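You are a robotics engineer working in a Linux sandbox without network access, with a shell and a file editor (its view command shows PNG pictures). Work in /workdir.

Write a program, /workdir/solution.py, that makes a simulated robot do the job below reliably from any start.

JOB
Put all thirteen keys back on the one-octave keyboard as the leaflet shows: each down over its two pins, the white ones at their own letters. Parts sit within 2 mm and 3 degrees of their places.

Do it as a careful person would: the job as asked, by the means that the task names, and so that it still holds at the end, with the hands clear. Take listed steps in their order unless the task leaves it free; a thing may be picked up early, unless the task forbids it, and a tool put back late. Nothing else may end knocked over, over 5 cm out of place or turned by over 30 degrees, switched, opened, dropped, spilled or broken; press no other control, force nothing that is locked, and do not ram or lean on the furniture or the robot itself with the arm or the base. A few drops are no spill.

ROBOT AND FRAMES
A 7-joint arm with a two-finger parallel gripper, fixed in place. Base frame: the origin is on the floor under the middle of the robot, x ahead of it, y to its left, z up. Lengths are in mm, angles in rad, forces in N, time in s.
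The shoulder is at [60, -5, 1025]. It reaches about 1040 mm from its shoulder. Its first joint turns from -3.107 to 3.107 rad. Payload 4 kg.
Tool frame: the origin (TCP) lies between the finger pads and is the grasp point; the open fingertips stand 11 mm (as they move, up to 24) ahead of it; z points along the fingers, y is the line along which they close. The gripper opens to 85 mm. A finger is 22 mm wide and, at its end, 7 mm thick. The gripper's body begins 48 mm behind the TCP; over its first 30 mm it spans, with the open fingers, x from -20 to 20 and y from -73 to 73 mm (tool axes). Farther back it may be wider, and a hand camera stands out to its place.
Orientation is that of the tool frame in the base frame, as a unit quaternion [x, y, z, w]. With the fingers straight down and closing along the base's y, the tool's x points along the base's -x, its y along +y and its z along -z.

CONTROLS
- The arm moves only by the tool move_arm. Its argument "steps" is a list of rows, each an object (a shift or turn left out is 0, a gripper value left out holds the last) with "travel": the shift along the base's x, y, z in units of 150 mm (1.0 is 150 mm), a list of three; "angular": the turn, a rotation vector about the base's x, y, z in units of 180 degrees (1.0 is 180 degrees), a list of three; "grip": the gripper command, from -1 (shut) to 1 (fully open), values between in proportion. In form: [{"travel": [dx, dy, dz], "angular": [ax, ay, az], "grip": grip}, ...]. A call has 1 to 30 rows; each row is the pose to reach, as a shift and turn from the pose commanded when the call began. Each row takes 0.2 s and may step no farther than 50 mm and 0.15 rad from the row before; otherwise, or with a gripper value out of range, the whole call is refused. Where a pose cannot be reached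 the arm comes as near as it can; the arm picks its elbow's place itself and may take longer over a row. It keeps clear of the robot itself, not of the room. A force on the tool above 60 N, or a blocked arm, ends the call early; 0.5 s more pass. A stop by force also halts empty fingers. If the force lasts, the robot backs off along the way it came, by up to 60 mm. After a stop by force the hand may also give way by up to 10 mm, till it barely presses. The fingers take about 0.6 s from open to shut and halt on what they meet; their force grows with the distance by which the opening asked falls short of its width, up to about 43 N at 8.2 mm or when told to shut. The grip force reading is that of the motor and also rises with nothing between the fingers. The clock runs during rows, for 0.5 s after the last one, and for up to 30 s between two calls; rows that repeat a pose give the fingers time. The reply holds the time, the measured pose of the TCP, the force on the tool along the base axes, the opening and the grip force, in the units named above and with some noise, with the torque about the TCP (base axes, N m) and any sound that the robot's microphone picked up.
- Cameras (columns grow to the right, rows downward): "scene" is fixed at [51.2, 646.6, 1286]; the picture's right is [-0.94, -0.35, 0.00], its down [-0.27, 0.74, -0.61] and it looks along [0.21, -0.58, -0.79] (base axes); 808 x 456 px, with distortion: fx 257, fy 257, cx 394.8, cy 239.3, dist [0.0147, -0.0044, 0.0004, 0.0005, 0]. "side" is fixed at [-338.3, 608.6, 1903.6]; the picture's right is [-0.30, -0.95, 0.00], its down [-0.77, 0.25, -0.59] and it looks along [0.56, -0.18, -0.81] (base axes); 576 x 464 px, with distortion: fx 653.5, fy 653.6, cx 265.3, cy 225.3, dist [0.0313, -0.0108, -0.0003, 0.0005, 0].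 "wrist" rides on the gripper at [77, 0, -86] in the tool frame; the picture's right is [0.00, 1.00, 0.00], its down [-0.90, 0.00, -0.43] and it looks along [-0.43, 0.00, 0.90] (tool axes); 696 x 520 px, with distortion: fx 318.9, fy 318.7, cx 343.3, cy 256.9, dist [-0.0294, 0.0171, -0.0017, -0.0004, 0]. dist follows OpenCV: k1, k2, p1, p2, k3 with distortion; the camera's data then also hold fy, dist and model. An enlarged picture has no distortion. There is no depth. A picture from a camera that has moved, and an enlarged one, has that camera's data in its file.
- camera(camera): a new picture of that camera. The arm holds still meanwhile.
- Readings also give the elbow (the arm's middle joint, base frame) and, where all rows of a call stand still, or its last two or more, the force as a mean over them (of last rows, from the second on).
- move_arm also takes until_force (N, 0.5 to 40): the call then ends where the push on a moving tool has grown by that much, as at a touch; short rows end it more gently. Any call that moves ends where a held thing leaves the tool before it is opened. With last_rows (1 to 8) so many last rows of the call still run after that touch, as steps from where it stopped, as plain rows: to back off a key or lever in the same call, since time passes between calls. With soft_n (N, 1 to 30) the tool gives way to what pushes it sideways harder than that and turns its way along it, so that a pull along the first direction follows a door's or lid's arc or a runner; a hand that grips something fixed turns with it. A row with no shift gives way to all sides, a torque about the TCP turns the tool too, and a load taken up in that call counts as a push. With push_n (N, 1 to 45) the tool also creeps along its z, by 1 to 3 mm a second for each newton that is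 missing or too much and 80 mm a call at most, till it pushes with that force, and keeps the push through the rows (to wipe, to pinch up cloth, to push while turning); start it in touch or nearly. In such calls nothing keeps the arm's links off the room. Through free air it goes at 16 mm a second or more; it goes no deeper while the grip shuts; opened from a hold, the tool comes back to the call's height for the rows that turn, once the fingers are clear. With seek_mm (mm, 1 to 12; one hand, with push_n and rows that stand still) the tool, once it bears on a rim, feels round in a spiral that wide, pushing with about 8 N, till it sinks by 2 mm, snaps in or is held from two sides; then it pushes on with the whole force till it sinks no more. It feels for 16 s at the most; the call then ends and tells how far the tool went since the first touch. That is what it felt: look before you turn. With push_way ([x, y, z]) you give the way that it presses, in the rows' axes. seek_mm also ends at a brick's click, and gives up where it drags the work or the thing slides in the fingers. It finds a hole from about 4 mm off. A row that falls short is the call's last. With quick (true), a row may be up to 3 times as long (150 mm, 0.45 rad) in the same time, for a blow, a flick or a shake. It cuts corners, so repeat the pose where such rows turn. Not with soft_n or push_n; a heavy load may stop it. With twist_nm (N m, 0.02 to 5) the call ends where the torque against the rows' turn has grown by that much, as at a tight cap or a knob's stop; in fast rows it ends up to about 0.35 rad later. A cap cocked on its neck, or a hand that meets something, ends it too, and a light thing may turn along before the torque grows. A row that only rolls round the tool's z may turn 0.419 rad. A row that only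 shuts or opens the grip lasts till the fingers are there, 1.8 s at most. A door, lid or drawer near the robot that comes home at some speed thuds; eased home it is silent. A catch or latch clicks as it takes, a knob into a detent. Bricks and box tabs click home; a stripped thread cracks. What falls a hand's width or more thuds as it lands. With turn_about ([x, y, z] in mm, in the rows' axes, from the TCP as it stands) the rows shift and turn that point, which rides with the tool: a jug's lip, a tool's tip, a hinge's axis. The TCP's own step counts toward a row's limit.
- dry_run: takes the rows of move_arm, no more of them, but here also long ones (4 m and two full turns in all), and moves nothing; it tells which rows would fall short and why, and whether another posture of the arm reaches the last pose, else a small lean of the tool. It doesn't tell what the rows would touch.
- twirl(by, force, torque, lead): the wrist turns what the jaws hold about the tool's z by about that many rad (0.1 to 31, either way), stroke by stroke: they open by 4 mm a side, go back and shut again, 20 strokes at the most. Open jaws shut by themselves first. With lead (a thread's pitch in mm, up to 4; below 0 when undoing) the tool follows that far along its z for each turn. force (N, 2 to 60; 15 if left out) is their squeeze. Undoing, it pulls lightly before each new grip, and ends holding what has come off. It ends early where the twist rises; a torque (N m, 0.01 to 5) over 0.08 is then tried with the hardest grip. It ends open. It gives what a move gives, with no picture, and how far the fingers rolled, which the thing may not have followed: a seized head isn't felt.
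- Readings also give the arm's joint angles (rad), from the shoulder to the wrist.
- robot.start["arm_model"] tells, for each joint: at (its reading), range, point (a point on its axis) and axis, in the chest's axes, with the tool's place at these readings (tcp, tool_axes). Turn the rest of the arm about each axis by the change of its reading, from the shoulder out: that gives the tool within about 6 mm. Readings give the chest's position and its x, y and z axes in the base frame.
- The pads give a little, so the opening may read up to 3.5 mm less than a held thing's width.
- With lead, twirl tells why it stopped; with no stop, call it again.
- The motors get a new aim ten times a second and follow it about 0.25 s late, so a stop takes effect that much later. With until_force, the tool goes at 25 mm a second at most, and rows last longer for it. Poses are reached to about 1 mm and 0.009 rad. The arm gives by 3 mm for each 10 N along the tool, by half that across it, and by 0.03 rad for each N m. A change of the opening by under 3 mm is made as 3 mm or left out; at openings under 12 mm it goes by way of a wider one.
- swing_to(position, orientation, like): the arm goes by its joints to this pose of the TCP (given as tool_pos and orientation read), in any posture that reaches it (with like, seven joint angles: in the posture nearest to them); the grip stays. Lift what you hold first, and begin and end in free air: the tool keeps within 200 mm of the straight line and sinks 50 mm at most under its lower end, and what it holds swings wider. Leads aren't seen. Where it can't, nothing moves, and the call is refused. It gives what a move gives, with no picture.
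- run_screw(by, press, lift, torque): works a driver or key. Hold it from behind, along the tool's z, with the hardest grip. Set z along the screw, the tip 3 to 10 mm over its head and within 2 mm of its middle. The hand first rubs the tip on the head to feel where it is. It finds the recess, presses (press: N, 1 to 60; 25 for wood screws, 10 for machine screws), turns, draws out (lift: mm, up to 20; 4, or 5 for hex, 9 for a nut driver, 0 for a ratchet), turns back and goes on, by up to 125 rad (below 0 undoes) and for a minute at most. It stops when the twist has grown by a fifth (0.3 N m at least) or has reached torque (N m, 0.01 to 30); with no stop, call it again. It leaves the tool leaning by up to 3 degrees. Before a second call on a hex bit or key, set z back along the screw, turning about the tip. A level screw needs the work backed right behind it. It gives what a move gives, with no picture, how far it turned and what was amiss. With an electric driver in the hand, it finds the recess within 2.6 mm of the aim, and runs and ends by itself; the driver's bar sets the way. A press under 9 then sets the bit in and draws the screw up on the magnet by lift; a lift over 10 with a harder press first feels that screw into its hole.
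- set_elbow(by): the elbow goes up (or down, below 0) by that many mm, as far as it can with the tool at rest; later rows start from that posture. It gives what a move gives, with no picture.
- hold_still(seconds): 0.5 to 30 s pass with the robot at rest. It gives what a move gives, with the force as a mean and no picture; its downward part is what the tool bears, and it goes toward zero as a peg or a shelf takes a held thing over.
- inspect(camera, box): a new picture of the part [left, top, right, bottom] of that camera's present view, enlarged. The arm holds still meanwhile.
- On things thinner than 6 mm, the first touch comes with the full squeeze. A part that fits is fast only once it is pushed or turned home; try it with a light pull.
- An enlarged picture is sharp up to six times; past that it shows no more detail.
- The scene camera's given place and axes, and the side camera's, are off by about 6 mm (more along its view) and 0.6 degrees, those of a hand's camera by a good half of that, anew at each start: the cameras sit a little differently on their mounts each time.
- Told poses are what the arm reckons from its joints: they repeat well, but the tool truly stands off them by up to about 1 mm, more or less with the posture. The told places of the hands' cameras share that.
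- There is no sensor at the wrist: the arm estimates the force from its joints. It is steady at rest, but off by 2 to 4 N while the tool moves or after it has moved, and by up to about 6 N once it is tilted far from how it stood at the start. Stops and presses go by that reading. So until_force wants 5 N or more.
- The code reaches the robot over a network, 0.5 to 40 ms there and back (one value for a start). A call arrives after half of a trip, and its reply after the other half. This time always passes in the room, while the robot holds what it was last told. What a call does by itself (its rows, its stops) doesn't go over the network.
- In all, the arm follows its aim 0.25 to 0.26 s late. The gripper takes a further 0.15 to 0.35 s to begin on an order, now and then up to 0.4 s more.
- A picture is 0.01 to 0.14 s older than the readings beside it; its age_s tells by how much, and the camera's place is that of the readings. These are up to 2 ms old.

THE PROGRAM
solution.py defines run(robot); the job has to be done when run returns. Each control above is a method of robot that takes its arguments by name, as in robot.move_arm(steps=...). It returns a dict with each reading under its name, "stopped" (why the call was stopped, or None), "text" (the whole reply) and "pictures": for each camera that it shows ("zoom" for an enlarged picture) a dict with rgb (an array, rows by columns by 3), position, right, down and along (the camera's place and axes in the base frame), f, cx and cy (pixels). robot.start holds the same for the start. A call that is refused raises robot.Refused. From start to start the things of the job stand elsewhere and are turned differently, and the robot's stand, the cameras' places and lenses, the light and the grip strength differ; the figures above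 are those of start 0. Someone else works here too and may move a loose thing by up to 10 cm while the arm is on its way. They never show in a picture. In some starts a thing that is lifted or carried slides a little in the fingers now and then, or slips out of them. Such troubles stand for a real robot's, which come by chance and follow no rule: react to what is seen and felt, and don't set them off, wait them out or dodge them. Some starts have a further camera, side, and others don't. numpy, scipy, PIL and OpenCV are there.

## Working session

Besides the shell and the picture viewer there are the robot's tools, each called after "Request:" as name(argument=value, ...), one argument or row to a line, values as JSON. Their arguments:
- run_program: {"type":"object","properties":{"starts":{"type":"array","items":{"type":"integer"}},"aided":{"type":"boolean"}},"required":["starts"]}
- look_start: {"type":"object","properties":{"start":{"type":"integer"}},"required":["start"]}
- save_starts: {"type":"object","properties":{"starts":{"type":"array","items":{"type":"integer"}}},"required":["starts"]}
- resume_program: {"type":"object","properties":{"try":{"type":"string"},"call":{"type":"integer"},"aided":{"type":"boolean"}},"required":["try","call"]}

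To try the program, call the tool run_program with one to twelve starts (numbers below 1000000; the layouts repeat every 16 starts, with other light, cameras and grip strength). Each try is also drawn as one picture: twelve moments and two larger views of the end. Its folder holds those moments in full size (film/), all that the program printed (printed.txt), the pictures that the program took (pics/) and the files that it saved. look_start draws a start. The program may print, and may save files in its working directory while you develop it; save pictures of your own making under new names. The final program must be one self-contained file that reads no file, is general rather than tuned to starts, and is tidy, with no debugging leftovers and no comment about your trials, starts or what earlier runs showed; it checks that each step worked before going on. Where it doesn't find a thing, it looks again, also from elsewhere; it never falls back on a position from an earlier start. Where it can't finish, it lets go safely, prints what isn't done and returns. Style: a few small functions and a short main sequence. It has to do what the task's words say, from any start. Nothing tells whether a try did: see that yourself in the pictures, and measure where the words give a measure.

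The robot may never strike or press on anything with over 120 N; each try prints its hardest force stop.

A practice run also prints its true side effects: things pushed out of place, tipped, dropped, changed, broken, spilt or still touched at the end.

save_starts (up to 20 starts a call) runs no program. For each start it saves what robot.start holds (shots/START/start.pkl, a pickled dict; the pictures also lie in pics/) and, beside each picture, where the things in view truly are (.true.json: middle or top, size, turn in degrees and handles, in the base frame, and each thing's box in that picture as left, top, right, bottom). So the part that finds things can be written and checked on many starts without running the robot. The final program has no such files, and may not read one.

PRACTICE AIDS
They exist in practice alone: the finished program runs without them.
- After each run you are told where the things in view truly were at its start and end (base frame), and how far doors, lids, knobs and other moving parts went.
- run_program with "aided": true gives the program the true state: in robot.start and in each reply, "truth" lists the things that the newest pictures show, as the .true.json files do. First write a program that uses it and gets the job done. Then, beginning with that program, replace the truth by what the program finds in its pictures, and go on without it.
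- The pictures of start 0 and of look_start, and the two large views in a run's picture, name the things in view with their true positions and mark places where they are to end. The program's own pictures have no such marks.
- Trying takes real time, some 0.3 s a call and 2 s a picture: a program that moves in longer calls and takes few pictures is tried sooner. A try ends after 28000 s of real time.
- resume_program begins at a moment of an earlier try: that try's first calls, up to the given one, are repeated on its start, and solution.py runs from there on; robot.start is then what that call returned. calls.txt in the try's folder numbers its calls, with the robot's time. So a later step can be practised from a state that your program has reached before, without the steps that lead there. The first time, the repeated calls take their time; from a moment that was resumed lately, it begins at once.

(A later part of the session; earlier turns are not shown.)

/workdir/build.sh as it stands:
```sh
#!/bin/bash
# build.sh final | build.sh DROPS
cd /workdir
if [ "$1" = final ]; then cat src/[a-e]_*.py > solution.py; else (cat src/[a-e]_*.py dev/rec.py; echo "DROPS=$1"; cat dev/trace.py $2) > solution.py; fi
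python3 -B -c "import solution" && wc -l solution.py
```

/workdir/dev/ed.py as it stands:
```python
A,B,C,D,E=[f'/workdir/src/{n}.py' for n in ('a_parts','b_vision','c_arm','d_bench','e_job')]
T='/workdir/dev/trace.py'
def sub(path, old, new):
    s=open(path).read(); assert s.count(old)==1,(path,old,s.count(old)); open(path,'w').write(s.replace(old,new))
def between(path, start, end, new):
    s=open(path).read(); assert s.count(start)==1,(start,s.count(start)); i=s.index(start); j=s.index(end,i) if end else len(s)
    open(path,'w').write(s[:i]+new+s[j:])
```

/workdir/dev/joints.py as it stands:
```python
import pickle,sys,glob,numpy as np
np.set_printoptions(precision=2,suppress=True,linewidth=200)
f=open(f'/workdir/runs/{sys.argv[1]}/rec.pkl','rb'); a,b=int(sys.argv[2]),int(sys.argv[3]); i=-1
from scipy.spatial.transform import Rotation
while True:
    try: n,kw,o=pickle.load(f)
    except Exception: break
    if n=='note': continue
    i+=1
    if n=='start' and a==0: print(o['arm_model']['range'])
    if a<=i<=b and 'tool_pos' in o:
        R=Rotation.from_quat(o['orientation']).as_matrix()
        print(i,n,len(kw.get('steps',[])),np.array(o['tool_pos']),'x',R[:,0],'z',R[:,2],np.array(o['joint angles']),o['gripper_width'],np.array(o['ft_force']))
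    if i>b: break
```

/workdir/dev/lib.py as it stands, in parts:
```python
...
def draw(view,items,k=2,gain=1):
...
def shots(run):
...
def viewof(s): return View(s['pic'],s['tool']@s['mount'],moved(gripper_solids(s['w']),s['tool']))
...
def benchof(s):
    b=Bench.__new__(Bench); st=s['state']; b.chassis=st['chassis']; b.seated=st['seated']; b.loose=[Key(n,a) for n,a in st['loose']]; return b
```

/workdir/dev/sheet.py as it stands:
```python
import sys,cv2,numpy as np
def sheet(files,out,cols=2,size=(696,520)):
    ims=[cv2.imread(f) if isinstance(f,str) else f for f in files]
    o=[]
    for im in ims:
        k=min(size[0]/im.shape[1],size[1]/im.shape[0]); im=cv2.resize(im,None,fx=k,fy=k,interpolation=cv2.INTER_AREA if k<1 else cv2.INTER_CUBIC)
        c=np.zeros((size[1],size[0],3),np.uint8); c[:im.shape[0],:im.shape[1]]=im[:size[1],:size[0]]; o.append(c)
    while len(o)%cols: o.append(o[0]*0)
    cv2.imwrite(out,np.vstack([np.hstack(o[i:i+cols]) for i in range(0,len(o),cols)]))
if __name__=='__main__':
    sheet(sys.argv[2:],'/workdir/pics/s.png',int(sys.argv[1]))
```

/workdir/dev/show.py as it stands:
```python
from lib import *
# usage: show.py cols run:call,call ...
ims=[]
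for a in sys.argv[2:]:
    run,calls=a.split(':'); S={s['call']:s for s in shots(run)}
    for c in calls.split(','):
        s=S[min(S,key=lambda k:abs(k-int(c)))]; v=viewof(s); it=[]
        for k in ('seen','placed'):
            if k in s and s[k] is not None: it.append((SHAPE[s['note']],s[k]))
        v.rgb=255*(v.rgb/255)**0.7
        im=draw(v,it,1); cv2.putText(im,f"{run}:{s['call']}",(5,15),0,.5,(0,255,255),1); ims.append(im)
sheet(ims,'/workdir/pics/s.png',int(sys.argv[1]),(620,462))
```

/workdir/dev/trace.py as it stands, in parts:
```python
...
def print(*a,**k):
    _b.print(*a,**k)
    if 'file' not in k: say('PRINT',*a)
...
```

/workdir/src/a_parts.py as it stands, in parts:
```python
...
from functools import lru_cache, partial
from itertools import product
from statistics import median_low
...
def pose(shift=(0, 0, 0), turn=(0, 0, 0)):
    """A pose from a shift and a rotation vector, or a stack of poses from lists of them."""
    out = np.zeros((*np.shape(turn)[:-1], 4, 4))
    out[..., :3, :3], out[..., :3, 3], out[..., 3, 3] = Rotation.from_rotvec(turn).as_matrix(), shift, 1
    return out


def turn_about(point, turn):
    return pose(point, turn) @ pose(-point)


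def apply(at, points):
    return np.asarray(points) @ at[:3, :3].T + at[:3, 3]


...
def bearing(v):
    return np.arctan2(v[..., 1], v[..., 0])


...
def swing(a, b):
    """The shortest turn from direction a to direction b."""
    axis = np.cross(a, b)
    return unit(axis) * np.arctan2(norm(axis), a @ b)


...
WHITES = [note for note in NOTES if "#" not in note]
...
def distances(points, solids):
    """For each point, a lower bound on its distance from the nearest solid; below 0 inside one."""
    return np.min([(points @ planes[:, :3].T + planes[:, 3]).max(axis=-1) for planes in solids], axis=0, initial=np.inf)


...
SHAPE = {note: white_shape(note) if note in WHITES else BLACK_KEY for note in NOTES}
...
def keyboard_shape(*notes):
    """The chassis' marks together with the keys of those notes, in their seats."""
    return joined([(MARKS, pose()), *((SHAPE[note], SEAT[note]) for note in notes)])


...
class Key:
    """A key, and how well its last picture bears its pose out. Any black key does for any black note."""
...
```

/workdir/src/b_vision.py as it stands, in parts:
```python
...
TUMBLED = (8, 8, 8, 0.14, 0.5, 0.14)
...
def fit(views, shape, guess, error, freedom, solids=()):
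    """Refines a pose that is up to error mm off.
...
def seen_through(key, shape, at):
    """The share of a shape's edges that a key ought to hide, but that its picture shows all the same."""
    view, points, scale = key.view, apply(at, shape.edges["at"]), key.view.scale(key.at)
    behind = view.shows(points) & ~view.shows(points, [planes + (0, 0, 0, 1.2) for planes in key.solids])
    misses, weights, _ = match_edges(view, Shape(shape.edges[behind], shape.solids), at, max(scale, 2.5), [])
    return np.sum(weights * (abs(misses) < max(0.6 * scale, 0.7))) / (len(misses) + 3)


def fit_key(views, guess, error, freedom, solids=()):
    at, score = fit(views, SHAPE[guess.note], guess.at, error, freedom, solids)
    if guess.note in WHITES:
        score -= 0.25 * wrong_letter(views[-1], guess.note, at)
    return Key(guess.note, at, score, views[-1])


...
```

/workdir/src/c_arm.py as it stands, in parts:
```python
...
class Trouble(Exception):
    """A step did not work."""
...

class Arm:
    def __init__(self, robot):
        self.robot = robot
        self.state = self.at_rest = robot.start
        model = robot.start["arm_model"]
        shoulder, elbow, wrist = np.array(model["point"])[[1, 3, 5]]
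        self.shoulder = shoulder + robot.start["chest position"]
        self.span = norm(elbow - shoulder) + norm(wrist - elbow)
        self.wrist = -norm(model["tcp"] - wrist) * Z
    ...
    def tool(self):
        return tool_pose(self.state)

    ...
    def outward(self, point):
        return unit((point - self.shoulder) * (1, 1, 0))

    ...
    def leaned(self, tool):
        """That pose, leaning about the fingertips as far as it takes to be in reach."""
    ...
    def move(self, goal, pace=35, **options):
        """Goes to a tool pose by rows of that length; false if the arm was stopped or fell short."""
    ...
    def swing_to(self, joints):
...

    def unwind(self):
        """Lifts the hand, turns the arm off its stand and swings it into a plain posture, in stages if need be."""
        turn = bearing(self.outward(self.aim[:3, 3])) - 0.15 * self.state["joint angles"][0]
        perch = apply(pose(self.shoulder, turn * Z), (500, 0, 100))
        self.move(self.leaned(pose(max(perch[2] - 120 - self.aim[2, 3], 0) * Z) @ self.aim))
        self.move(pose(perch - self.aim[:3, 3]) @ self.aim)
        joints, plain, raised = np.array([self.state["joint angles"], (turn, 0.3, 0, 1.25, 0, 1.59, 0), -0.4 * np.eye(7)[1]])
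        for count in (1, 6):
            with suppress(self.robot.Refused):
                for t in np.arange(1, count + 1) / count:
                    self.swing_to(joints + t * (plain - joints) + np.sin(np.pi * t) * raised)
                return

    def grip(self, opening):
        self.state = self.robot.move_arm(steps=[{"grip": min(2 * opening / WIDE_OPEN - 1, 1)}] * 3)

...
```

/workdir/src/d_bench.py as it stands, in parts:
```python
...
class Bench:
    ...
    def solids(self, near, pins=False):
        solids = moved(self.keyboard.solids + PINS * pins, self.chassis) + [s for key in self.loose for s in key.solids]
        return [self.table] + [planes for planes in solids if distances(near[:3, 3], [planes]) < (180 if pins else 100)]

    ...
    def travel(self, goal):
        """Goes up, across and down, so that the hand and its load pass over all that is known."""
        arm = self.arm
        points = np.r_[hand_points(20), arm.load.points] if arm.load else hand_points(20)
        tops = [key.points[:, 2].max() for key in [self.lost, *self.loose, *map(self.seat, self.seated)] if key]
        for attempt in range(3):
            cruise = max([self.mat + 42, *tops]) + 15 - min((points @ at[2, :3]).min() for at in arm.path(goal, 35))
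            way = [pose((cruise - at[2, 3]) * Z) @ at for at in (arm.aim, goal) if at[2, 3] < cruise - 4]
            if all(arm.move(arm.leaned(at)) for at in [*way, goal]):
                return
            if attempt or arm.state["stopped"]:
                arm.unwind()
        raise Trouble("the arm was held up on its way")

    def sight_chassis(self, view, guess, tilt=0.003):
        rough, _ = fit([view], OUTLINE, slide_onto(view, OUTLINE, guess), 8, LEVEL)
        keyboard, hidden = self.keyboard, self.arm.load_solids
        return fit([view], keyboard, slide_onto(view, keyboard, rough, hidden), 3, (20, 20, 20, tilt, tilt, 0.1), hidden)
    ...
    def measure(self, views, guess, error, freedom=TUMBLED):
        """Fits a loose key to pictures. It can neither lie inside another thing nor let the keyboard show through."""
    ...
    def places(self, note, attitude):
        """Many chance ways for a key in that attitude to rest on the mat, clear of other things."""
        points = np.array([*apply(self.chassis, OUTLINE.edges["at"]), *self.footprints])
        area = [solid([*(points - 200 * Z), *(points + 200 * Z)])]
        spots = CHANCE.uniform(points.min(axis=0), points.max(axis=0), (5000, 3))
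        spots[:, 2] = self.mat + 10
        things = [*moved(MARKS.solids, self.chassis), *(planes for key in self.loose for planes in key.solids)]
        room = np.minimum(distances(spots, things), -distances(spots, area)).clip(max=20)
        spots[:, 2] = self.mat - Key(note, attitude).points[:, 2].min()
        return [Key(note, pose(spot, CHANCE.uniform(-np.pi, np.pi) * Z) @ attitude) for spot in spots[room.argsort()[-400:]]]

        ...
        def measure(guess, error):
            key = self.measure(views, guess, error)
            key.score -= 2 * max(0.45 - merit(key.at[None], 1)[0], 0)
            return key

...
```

```bash
cd /workdir && cat > /tmp/e5.py <<'EOF'
exec(open('/workdir/dev/ed.py').read())
between(C,'    def unwind(','    def grip','''    def unwind(self):
        """Lifts the hand and swings the arm into a plain posture with the elbow up, in stages if need be."""
        turn = bearing(self.outward(self.aim[:3, 3])) - 0.15 * self.state["joint angles"][0]
        perch = apply(pose(self.shoulder, turn * Z), (500, 0, 100))
        self.move(self.leaned(pose(max(perch[2] - 120 - self.aim[2, 3], 0) * Z) @ self.aim))
        self.move(pose(perch - self.aim[:3, 3]) @ plumb(self.aim))
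        plain, raised = np.array([(turn, 0.3, 0, 1.25, 0, 1.59, 0), (0, -0.4, 0, 0, 0, 0, 0)])
        for count in (1, 6, 1, 4, 1):
            joints = np.array(self.state["joint angles"])
            with suppress(self.robot.Refused):
                for t in np.arange(1, count + 1) / count:
                    self.swing_to(joints + t * (plain - joints) + np.sin(np.pi * t) * raised)
                return

''')
sub(C,'''class Arm:''','''def plumb(tool):
    return turn_about(tool[:3, 3], swing(tool[:3, 2], -Z)) @ tool


class Arm:''')
between(D,'        for attempt in range(3):\n            cruise','        raise Trouble("the arm was held up','''        for attempt in range(3):
            path = arm.path(goal, 35)
            cruise = max([self.mat + 42, *tops]) + 15 - min((points @ at[2, :3]).min() for at in path)
            up, across, over = (pose(max(cruise - at[2, 3], 0) * Z) @ at for at in (arm.aim, path[len(path) // 2], goal))
            # From one slant to another the wrist stays clear of its limits by way of the vertical.
            slants = min(up[2, 2], goal[2, 2]) > -0.85 and up[:3, 2] @ goal[:3, 2] < 0.95
            way = compress((up, plumb(across), over), (arm.aim[2, 3] < cruise - 4, slants, goal[2, 3] < cruise - 4))
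            if all(arm.move(arm.leaned(at)) for at in [*way, goal]):
                return
            if attempt or arm.state["stopped"]:
                arm.unwind()
''')
sub(A,'from itertools import product','from itertools import compress, product')
sub(D,'(5000, 3)','(12000, 3)'); sub(D,'room.argsort()[-400:]','room.argsort()[-1500:]')
EOF
python3 /tmp/e5.py; cd dev; python3 t_plan.py | tail -8; cd ..; ./build.sh 0.4
```

```text
D 1.6 0 [280.94 308.35 756.99] z [-0.  0. -1.] stretch 0.52 0.54 room 36.0 18.0 1.7
D 1.6 1 [212.2  505.98 815.69] z [-0.23  0.67 -0.71] stretch 0.5 0.6 room 26.0 67.0 0.4
D 3.1 1 [297.04 291.42 815.69] z [ 0.58 -0.4  -0.71] stretch 0.59 0.62 room 40.0 59.0 0.4
D 0 1 [300.15 290.46 754.69] z [ 0.61 -0.36 -0.71] stretch 0.57 0.57 room 22.0 21.0 1.1
C# 1.6 0 [313.96 273.53 751.39] z [ 0.  0. -1.] stretch 0.52 0.6 room 35.0 17.0 1.8
C# 1.6 1 [551.89 278.24 789.69] z [ 0.08  0.7  -0.71] stretch 0.63 0.54 room 31.0 29.0 0.4
C# 3.1 1 [260.28 328.12 789.69] z [ 0.63 -0.32 -0.71] stretch 0.6 0.63 room 44.0 27.0 0.4
C# 0 1 [594.72 320.31 760.69] z [ 0.02  0.71 -0.71] stretch 0.72 0.72 room 24.0 20.0 1.1
1349 solution.py
```

Request:
run_program(
  starts=[7088,7105,7122,7139],
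  aided=true,
)

```text
start 7088: the program ran to its end; ended at 832 s after 629 calls; force stops 0; side effects: none; picture: runs/026_start7088/film.png
truly, at the start (base frame, mm): keyboard chassis middle [530.0, 417.0, 764.0], turned -45.0 degrees; white key middle [628.0, 202.0, 755.0], turned -45.0 degrees; white key middle [315.0, 515.0, 755.0], turned -45.0 degrees; white key middle [710.0, 88.0, 755.0], turned -31.0 degrees; white key middle [197.0, 666.0, 752.0], turned 48.0 degrees; white key middle [352.0, 478.0, 755.0], turned -45.0 degrees; white key middle [665.0, 165.0, 755.0], turned -45.0 degrees; white key middle [279.0, 552.0, 755.0], turned -45.0 degrees; white key middle [591.0, 239.0, 755.0], turned -45.0 degrees; black key middle [372.0, 669.0, 761.0], turned -45.0 degrees; black key middle [414.0, 626.0, 761.0], turned -45.0 degrees; black key middle [457.0, 584.0, 761.0], turned -45.0 degrees; black key middle [708.0, 333.0, 761.0], turned -45.0 degrees; black key middle [754.0, 287.0, 761.0], turned -45.0 degrees
truly, at the end (base frame, mm): keyboard chassis middle [530.0, 417.0, 764.0], turned -45.0 degrees; white key middle [459.0, 463.0, 775.0], turned -45.0 degrees; white key middle [476.0, 446.0, 775.0], turned -45.0 degrees; white key middle [493.0, 429.0, 775.0], turned -45.0 degrees; white key middle [510.0, 413.0, 775.0], turned -45.0 degrees; white key middle [526.0, 397.0, 775.0], turned -45.0 degrees; white key middle [542.0, 380.0, 775.0], turned -45.0 degrees; white key middle [559.0, 363.0, 775.0], turned -45.0 degrees; white key middle [576.0, 346.0, 775.0], turned -45.0 degrees; black key middle [572.0, 387.0, 781.0], turned -45.0 degrees; black key middle [534.0, 425.0, 781.0], turned -45.0 degrees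; black key middle [485.0, 474.0, 781.0], turned -45.0 degrees; black key middle [505.0, 455.0, 781.0], turned -45.0 degrees; black key middle [552.0, 406.0, 781.0], turned -45.0 degrees; work mat middle [518.0, 404.0, 743.0], turned -45.0 degrees; leaflet middle [700.0, 648.0, 873.0], turned -54.0 degrees
D: injected drop
G: injected drop
B: injected drop
F#: injected drop
G#: injected drop
A#: injected drop
All thirteen keys are in their seats.

start 7105: the program ran to its end; ended at 825 s after 611 calls; force stops 0; side effects: none; picture: runs/026_start7105/film.png
truly, at the start (base frame, mm): keyboard chassis middle [475.0, 470.0, 764.0], turned 56.0 degrees; white key middle [557.0, 273.0, 755.0], turned -45.0 degrees; white key middle [245.0, 585.0, 755.0], turned -45.0 degrees; white key middle [631.0, 199.0, 755.0], turned -45.0 degrees; white key middle [171.0, 659.0, 755.0], turned -45.0 degrees; white key middle [281.0, 549.0, 755.0], turned -45.0 degrees; white key middle [594.0, 236.0, 755.0], turned -45.0 degrees; white key middle [208.0, 622.0, 755.0], turned -45.0 degrees; white key middle [520.0, 310.0, 755.0], turned -45.0 degrees; black key middle [301.0, 740.0, 761.0], turned -45.0 degrees; black key middle [344.0, 697.0, 761.0], turned -45.0 degrees; black key middle [386.0, 655.0, 761.0], turned -45.0 degrees; black key middle [637.0, 404.0, 761.0], turned -45.0 degrees; black key middle [683.0, 358.0, 761.0], turned -45.0 degrees
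truly, at the end (base frame, mm): keyboard chassis middle [475.0, 470.0, 764.0], turned 56.0 degrees; white key middle [443.0, 392.0, 775.0], turned 56.0 degrees; white key middle [456.0, 412.0, 775.0], turned 56.0 degrees; white key middle [470.0, 432.0, 775.0], turned 56.0 degrees; white key middle [483.0, 450.0, 775.0], turned 56.0 degrees; white key middle [497.0, 470.0, 775.0], turned 56.0 degrees; white key middle [509.0, 489.0, 775.0], turned 56.0 degrees; white key middle [523.0, 509.0, 775.0], turned 56.0 degrees; white key middle [536.0, 528.0, 775.0], turned 56.0 degrees; black key middle [497.0, 517.0, 781.0], turned 56.0 degrees; black key middle [466.0, 472.0, 781.0], turned 56.0 degrees; black key middle [443.0, 438.0, 781.0], turned 56.0 degrees; black key middle [427.0, 415.0, 781.0], turned 56.0 degrees; black key middle [482.0, 494.0, 781.0], turned 56.0 degrees; work mat middle [447.0, 475.0, 743.0], turned -45.0 degrees; leaflet middle [628.0, 713.0, 873.0], turned -46.0 degrees
C: injected drop
E: injected drop
F: injected drop
G: injected drop
F#: injected drop
All thirteen keys are in their seats.

start 7122: the program ran to its end; ended at 1331 s after 995 calls; force stops 0; side effects: none; picture: runs/026_start7122/film.png
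truly, at the start (base frame, mm): keyboard chassis middle [495.0, 453.0, 764.0], turned -45.0 degrees; white key middle [593.0, 238.0, 755.0], turned -45.0 degrees; white key middle [280.0, 550.0, 755.0], turned -45.0 degrees; white key middle [666.0, 164.0, 755.0], turned -45.0 degrees; white key middle [181.0, 718.0, 752.0], turned 23.0 degrees; white key middle [317.0, 513.0, 755.0], turned -45.0 degrees; white key middle [629.0, 201.0, 755.0], turned -45.0 degrees; white key middle [243.0, 587.0, 755.0], turned -45.0 degrees; white key middle [556.0, 274.0, 755.0], turned -45.0 degrees; black key middle [337.0, 704.0, 761.0], turned -45.0 degrees; black key middle [379.0, 662.0, 761.0], turned -45.0 degrees; black key middle [421.0, 619.0, 761.0], turned -45.0 degrees; black key middle [672.0, 368.0, 761.0], turned -45.0 degrees; black key middle [718.0, 322.0, 761.0], turned -45.0 degrees
truly, at the end (base frame, mm): keyboard chassis middle [495.0, 453.0, 764.0], turned -45.0 degrees; white key middle [424.0, 498.0, 775.0], turned -45.0 degrees; white key middle [441.0, 481.0, 775.0], turned -45.0 degrees; white key middle [458.0, 465.0, 775.0], turned -45.0 degrees; white key middle [474.0, 449.0, 775.0], turned -45.0 degrees; white key middle [491.0, 432.0, 775.0], turned -45.0 degrees; white key middle [507.0, 416.0, 775.0], turned -45.0 degrees; white key middle [361.0, 520.0, 755.0], turned -41.0 degrees; white key middle [541.0, 382.0, 775.0], turned -45.0 degrees; black key middle [536.0, 423.0, 781.0], turned -45.0 degrees; black key middle [499.0, 461.0, 781.0], turned -45.0 degrees; black key middle [449.0, 510.0, 781.0], turned -45.0 degrees; black key middle [469.0, 490.0, 781.0], turned -45.0 degrees; black key middle [517.0, 442.0, 781.0], turned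 -45.0 degrees; work mat middle [482.0, 440.0, 743.0], turned -45.0 degrees; leaflet middle [656.0, 669.0, 873.0], turned -49.0 degrees
E: the fingers met something on the way down
E: it is no longer where it was seen
B: injected drop
B: the fingers met something on the way down
B: the fingers did not close on it as planned
B: the fingers did not close on it as planned
B: the fingers did not close on it as planned
B: the fingers did not close on it as planned
B: the fingers did not close on it as planned
B: the fingers did not close on it as planned
high C: injected drop
B: the fingers met something on the way down
B: the fingers met something on the way down
B: the fingers did not close on it as planned
B: the fingers did not close on it as planned
B: the fingers did not close on it as planned
B: the fingers did not close on it as planned
B: the fingers did not close on it as planned
B: the fingers did not close on it as planned
A#: injected drop
B: the fingers met something on the way down
B: the fingers met something on the way down
B: the fingers did not close on it as planned
B: the fingers did not close on it as planned
B: the fingers did not close on it as planned
B: the fingers did not close on it as planned
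B: the fingers did not close on it as planned
B: the fingers did not close on it as planned
B: the fingers met something on the way down
B: the fingers met something on the way down
B: the fingers did not close on it as planned
B: the fingers did not close on it as planned
B: the fingers did not close on it as planned
B: the fingers did not close on it as planned
B: the fingers did not close on it as planned
B: the fingers did not close on it as planned
Not done: B

start 7139: the program ran to its end; ended at 1324 s after 958 calls; force stops 0; side effects: none; picture: runs/026_start7139/film.png
truly, at the start (base frame, mm): keyboard chassis middle [404.0, 386.0, 764.0], turned -46.0 degrees; white key middle [499.0, 170.0, 755.0], turned -46.0 degrees; white key middle [190.0, 486.0, 755.0], turned -46.0 degrees; white key middle [572.0, 95.0, 755.0], turned -46.0 degrees; white key middle [118.0, 708.0, 749.0], turned 107.0 degrees; white key middle [227.0, 448.0, 755.0], turned -46.0 degrees; white key middle [536.0, 132.0, 755.0], turned -46.0 degrees; white key middle [154.0, 523.0, 755.0], turned -46.0 degrees; white key middle [463.0, 207.0, 755.0], turned -46.0 degrees; black key middle [249.0, 639.0, 761.0], turned -46.0 degrees; black key middle [291.0, 596.0, 761.0], turned -46.0 degrees; black key middle [332.0, 553.0, 761.0], turned -46.0 degrees; black key middle [581.0, 299.0, 761.0], turned -46.0 degrees; black key middle [626.0, 253.0, 761.0], turned -46.0 degrees
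truly, at the end (base frame, mm): keyboard chassis middle [404.0, 386.0, 764.0], turned -46.0 degrees; white key middle [333.0, 432.0, 775.0], turned -46.0 degrees; white key middle [351.0, 415.0, 775.0], turned -46.0 degrees; white key middle [367.0, 398.0, 775.0], turned -46.0 degrees; white key middle [383.0, 382.0, 775.0], turned -46.0 degrees; white key middle [399.0, 365.0, 775.0], turned -46.0 degrees; white key middle [415.0, 348.0, 775.0], turned -46.0 degrees; white key middle [432.0, 331.0, 775.0], turned -46.0 degrees; white key middle [449.0, 314.0, 775.0], turned -46.0 degrees; black key middle [445.0, 356.0, 781.0], turned -46.0 degrees; black key middle [407.0, 394.0, 781.0], turned -46.0 degrees; black key middle [379.0, 423.0, 781.0], turned -46.0 degrees; black key middle [359.0, 443.0, 781.0], turned -46.0 degrees; black key middle [426.0, 375.0, 781.0], turned -46.0 degrees; work mat middle [391.0, 373.0, 743.0], turned -46.0 degrees; leaflet middle [616.0, 607.0, 873.0], turned -48.0 degrees
B: injected drop
C#: injected drop
D#: injected drop
G#: injected drop
A#: injected drop
All thirteen keys are in their seats.
```

```bash
cd /workdir; python3 dev/odd.py '026*7122' | cut -c1-90 | head -16; python3 dev/odd.py '026*7[01][083][859]' | grep -v "ROUND 130" | cut -c1-80 | head -90; n=$(grep -m1 "B: the fingers met" runs/026_start7122/log.txt | tr -d '[' | cut -d']' -f1); cd dev; python3 show.py 3 026_start7122:$((n-3)),$((n+13)),$((n+70))
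```

```text
== 026_start7122
[102] # move_arm ["stopped in row 11: the force on the tool changed by a
[102] PRINT E: the fingers met something on the way down
[108] PRINT E: it is no longer where it was seen
[217] INJECT B 0.43
[231] # move_arm ["stopped in row 10: the force on the tool changed by a
[231] PRINT B: the fingers met something on the way down
[240] # move_arm ["stopped in row 10: the force on the tool changed by a
[241] PRINT B: the fingers did not close on it as planned
[250] # move_arm ["stopped in row 10: the force on the tool changed by a
[251] PRINT B: the fingers did not close on it as planned
[260] # move_arm ["stopped in row 9: the force on the tool changed by as
[261] PRINT B: the fingers did not close on it as planned
[270] # move_arm ["stopped in row 9: the force on the tool changed by as
[271] PRINT B: the fingers did not close on it as planned
[280] # move_arm ["stopped in row 9: the force on the tool changed by as
== 026_start7088
[81] INJECT D 0.35
[100] ROUND 25 D 0.85 [372.9 495.9 773.8] y-45.9 p0.1 r-0.1 err 1 9s
[180] INJECT G 0.43
[200] ROUND 25 G 0.83 [409.2 459.8 781.3] y-45.2 p-0.1 r-0.2 err 1 9s
[256] INJECT B 0.35
[366] INJECT F# 1
[387] ROUND 25 C# 0.74 [535.2 445.5 790.3] y-46.0 p-0.3 r-90.6 err 1 7s
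[407] SETDOWN C# [284. 500.5 752.8] y117.1 p0.2 r-90.1 err 1 
[431] SETDOWN C# [322.7 493.4 790.1] y156.1 p89.9 r130.2 err 0 
[456] SETDOWN C# [314. 498.9 761.6] y-170.2 p0.2 r0.1 err 1 
[459] UNWIND [ 0.06 1.03 -0.92 2.08 -0.3 -0.07 1.52] [ 1. 0.3 -0.05 1.24 0.01 1.
[492] INJECT G# 0.82
[512] ROUND 25 C# 0.62 [597.2 390.4 800. ] y-42.8 p-0.1 r0.2 err 1 7s
[512] add C# 0.62 [597.2 390.4 800. ] y-42.8 p-0.1 r0.2 err 1
[545] INJECT A# 0.39
[629] PRINT All thirteen keys are in their seats.
  min {'rms': 0.36, 'add': 0.62, 'hover': 0.79, 'picked': 0.81, 'grip': 32.8, 'c
== 026_start7105
[67] INJECT C 0.44
[131] INJECT E 1
[150] ROUND 25 E 0.78 [475.8 446.1 781.7] y52.6 p7.4 r89.6 err 1 8s
[171] SETDOWN E [663.4 245.6 753.8] y165.7 p-0.0 r90.2 err 1 
[188] held E True 0.76 [-3.37 1.27 0.02 -0.04 0. 2.31]
[189] # move_arm ["stopped in row 16: the force on the tool changed by a
[194] SETDOWN E [302.6 471.2 817.4] y161.5 p89.8 r-139.8 err 2 
[197] # move_arm ['out of reach, approached as far as the arm can: row 8
[198] # move_arm ['out of reach, approached as far as the arm can: row 1
[200] # move_arm ['out of reach, approached as far as the arm can: row 4
[201] UNWIND [ 0.2 1.85 -2.45 1.9 1.61 1.79 3.06] [ 0.98 0.3 -0.02 1.25 0.01 1.5
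[223] SETDOWN E [666.9 254.4 755.1] y164.1 p-0.1 r0.2 err 0 
[259] INJECT F 0.59
[300] INJECT G 0.74
[320] ROUND 25 G 0.74 [419.7 497.3 792.4] y17.8 p-0.0 r-0.3 err 1 8s
[389] placed B True False 0.77 [ 0.04 -0.25 1.63 0.3 -0.41 0.11]
[392] # move_arm ["stopped in row 22: the force on the tool changed by a
[394] PRESS B True
[473] INJECT F# 0.18
[544] # move_arm ["stopped in row 8: the force on the tool changed by as
[611] PRINT All thirteen keys are in their seats.
  min {'rms': 0.33, 'add': 0.74, 'hover': 0.8, 'picked': 0.69, 'grip': 40.7, 'ch
== 026_start7139
[217] INJECT B 0.17
[281] INJECT C# 0.99
[303] ROUND 25 C# 0.77 [362.8 451.4 784.2] y-43.9 p4.5 r164.1 err 10 8s
[306] hover C# 0.47 [362.2 449.8 784.9] y-46.1 p2.5 r157.7 err 10
[323] SETDOWN C# [523.6 105.7 760.7] y37.6 p-0.2 r-179.8 err 1 
[344] held C# True 0.92 [-0.1 -1.66 4.39 -0.16 0.01 0. ]
[350] SETDOWN C# [573.7 130.1 790.2] y-141.1 p89.7 r-18.7 err 8 
[369] # move_arm ["stopped in row 13: the force on the tool changed by a
[374] SETDOWN C# [473.3 155. 773.7] y154.6 p-0.3 r0.2 err 13
[389] held C# True 0.91 [-0.07 0.07 -1.89 3.2 -0.04 -0.13]
[408] INJECT D# 0.89
[431] ROUND 25 C# 0.55 [401.7 392.6 799.7] y-69.2 p-0.1 r-179.9 err 1 8s
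[443] ROUND 25 C# 0.68 [401.9 392.1 799.1] y-69.2 p-0.1 r-179.9 err 1 7s
[463] SETDOWN C# [515.3 140. 761.7] y59.9 p0.4 r-179.9 err 1 
[486] SETDOWN C# [547.2 105.4 790. ] y-115.9 p89.8 r-48.5 err 0 
[510] SETDOWN C# [487.9 149.3 762.3] y156.0 p0.1 r0.1 err 1 
[558] placed F# True False 0.93 [ 0.14 -0.26 1.33 0.8 -0.1 -0.27]
[561] # move_arm ["stopped in row 21: the force on the tool changed by a
[563] PRESS F# True
[573] INJECT G# 0.17
[595] ROUND 25 C# 0.87 [623.8 244. 752.2] y-46.7 p-0.5 r89.8 err 1 6s
[616] SETDOWN C# [544. 235.6 752.2] y166.7 p0.1 r90.4 err 0 
[640] SETDOWN C# [543.5 109.4 790.4] y28.9 p89.8 r-56.6 err 1 
[665] SETDOWN C# [550. 211. 761.7] y56.8 p0.1 r-0.0 err 1 
[700] INJECT A# 0.63
[722] ROUND 25 C# 0.53 [371.3 475.2 799.2] y-46.8 p0.2 r-0.1 err 1 8s
[734] ROUND 25 C# 0.34 [371.6 475.5 799.1] y-46.9 p-0.0 r0.1 err 1 7s
[828] ROUND 25 C# 0.01 [198.7 292.5 756. ] y-135.2 p0.1 r-177.2 err 99 6s
[852] ROUND 25 C# 0.52 [371.6 475.3 799.5] y-46.9 p0.1 r-0.0 err 1 8s
[870] ROUND 25 C# 0.42 [370.6 476.4 799.3] y-48.0 p-0.7 r6.8 err 1 7s
[882] add C# 0.53 [371.3 475.2 799.2] y-46.8 p0.2 r-0.1 err 1
[958] PRINT All thirteen keys are in their seats.
  min {'rms': 0.25, 'add': 0.53, 'hover': 0.47, 'picked': 0.62, 'grip': 44.0, 'c
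```

View /workdir/pics/s.png

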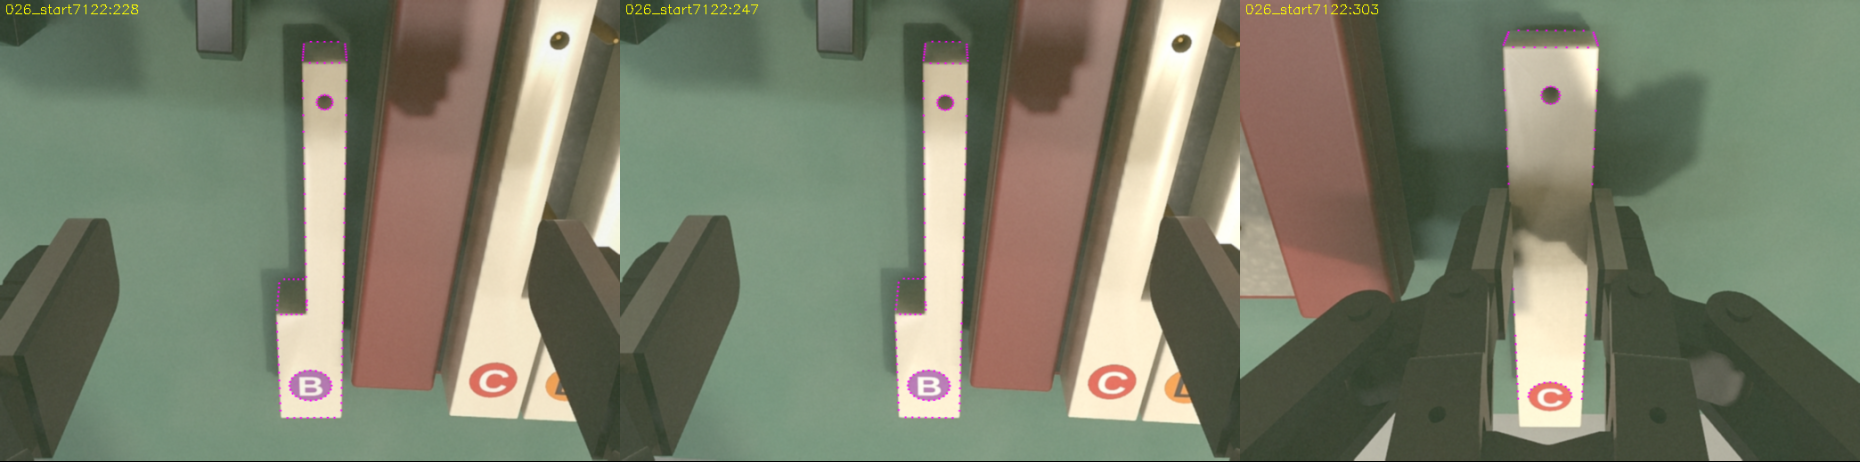

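```bash
cd /workdir; python3 dev/joints.py 026_start7105 193 200 | cut -c1-140; cd dev; cat > t_k4.py <<'E'
from lib import *
ims=[]; cases=[]
for d in sorted(glob.glob('/workdir/runs/02[16]*')):
    run=d.split('/')[-1]; S=shots(run)
    for i,s in enumerate(S):
        if 'round' in s:
            cases.append(dict(run=run,call=s['call'],note=s['note'],state=s['state'],shots=S[i-1:i+1],round=s['round'],seen=s['seen'],truth=s['truth']))
            if s['note'] in WHITES or s['round'][1]>30: continue
            b=benchof(s); V=[viewof(q) for q in S[i-1:i+1]]; g=Key(s['note'],s['seen']); sol=b.solids(g.at)
            k=fit_key(V,g,1,TUMBLED,sol)
            print(run[-4:],s['call'],'fit',[round(float(fit([v],SHAPE[g.note],g.at,1,(.01,)*3+(1e-4,)*3,sol)[1]),2) for v in V],'thru %.2f'%seen_through(k,keyboard_shape(*b.seated),b.chassis),'in %.1f'%distances(k.points,sol).min(),'meas %.2f'%b.measure(V,g,1).score)
            if (run[-4:],s['call']) in (('7139',303),('7139',734),('7139',431)): 
                for v in V: v.rgb=255*(v.rgb/255)**.6
                ims.append([draw(v,[(SHAPE[g.note],g.at)],1) for v in V])
pickle.dump(cases,open('rounds.pkl','wb'))
sheet([i[j] for j in (0,1) for i in ims],'/workdir/pics/s.png',3,(600,450))
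E
python3 t_k4.py
```

```text
193 hold_still 0 [258.9 453.6 883.5] x [-0.68 -0.27 -0.68] z [ 0.63  0.25 -0.74] [ 1.06  0.68 -0.71  2.06  1.53  1.11  0.72] 85.3 [ 0.  -0.2
195 move_arm 3 [258.7 453.5 928.9] x [-0.68 -0.27 -0.68] z [ 0.63  0.26 -0.74] [ 1.02  0.58 -0.76  2.01  1.42  1.11  0.87] 85.3 [ 0.5 -1.   
196 move_arm 10 [296.3 434.4 928.4] x [-0.28 -0.96 -0.  ] z [-0.01  0.   -1.  ] [ 0.41  1.03 -1.46  1.49  1.01  1.52  2.57] 85.3 [-0.9  1.3 
197 move_arm 9 [319.3 422.4 928. ] x [ 0.21 -0.74 -0.64] z [-0.23  0.59 -0.77] [ 0.2   1.85 -2.46  1.9   1.61  1.79  3.07] 85.3 [-0.8  0.3  
198 move_arm 2 [319.2 422.4 928.1] x [ 0.21 -0.74 -0.63] z [-0.23  0.59 -0.77] [ 0.2   1.85 -2.45  1.9   1.61  1.79  3.06] 85.3 [-0.9  0.2  
199 move_arm 4 [ 319.1  422.4 1005.5] x [ 0.21 -0.74 -0.63] z [-0.23  0.59 -0.77] [ 0.16  1.62 -2.42  1.78  1.44  1.72  3.04] 85.3 [ 0.4 -0.
200 move_arm 6 [ 325.7  417.  1076.2] x [ 0.27 -0.92 -0.28] z [-0.1   0.26 -0.96] [ 0.37  1.27 -2.31  1.38  1.35  2.05  3.06] 85.3 [-0.6  0.
7020 755 fit [0.81, 0.92] thru 0.00 in 5.4 meas 0.81
7037 595 fit [0.81, 0.93] thru 0.24 in 1.0 meas 0.67
7071 494 fit [0.91, 0.86] thru 0.00 in 1.7 meas 0.86
7071 710 fit [0.81, 0.88] thru 0.17 in 0.7 meas 0.79
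7071 788 fit [0.93, 0.87] thru 0.00 in 1.7 meas 0.87
7088 387 fit [0.77, 0.78] thru 0.18 in 0.3 meas 0.72
7088 512 fit [0.9, 0.82] thru 0.30 in 0.8 meas 0.61
7122 547 fit [0.76, 0.96] thru 0.29 in 0.2 meas 0.55
7122 559 fit [0.75, 0.96] thru 0.33 in 0.3 meas 0.48
7122 640 fit [0.41, 0.41] thru 0.00 in -1.4 meas 0.41
7122 658 fit [0.38, 0.37] thru 0.00 in 13.2 meas 0.38
7122 682 fit [0.76, 0.95] thru 0.38 in 0.1 meas 0.41
7122 694 fit [0.3, 0.31] thru 0.00 in 41.2 meas 0.30
7122 706 fit [0.29, 0.34] thru 0.00 in 40.3 meas 0.27
7139 303 fit [0.77, 0.79] thru 0.11 in -1.9 meas 0.74
7139 431 fit [0.87, 0.78] thru 0.31 in 0.8 meas 0.54
7139 443 fit [0.94, 0.95] thru 0.34 in 0.3 meas 0.66
7139 595 fit [0.92, 0.86] thru 0.00 in 8.1 meas 0.83
7139 722 fit [0.74, 0.88] thru 0.32 in 0.3 meas 0.50
7139 734 fit [0.64, 0.93] thru 0.36 in 0.3 meas 0.33
7139 828 fit [0.26, 0.52] thru 0.00 in 2.8 meas 0.29
7139 852 fit [0.72, 0.94] thru 0.29 in 0.6 meas 0.52
7139 870 fit [0.66, 0.65] thru 0.30 in -0.2 meas 0.41
```

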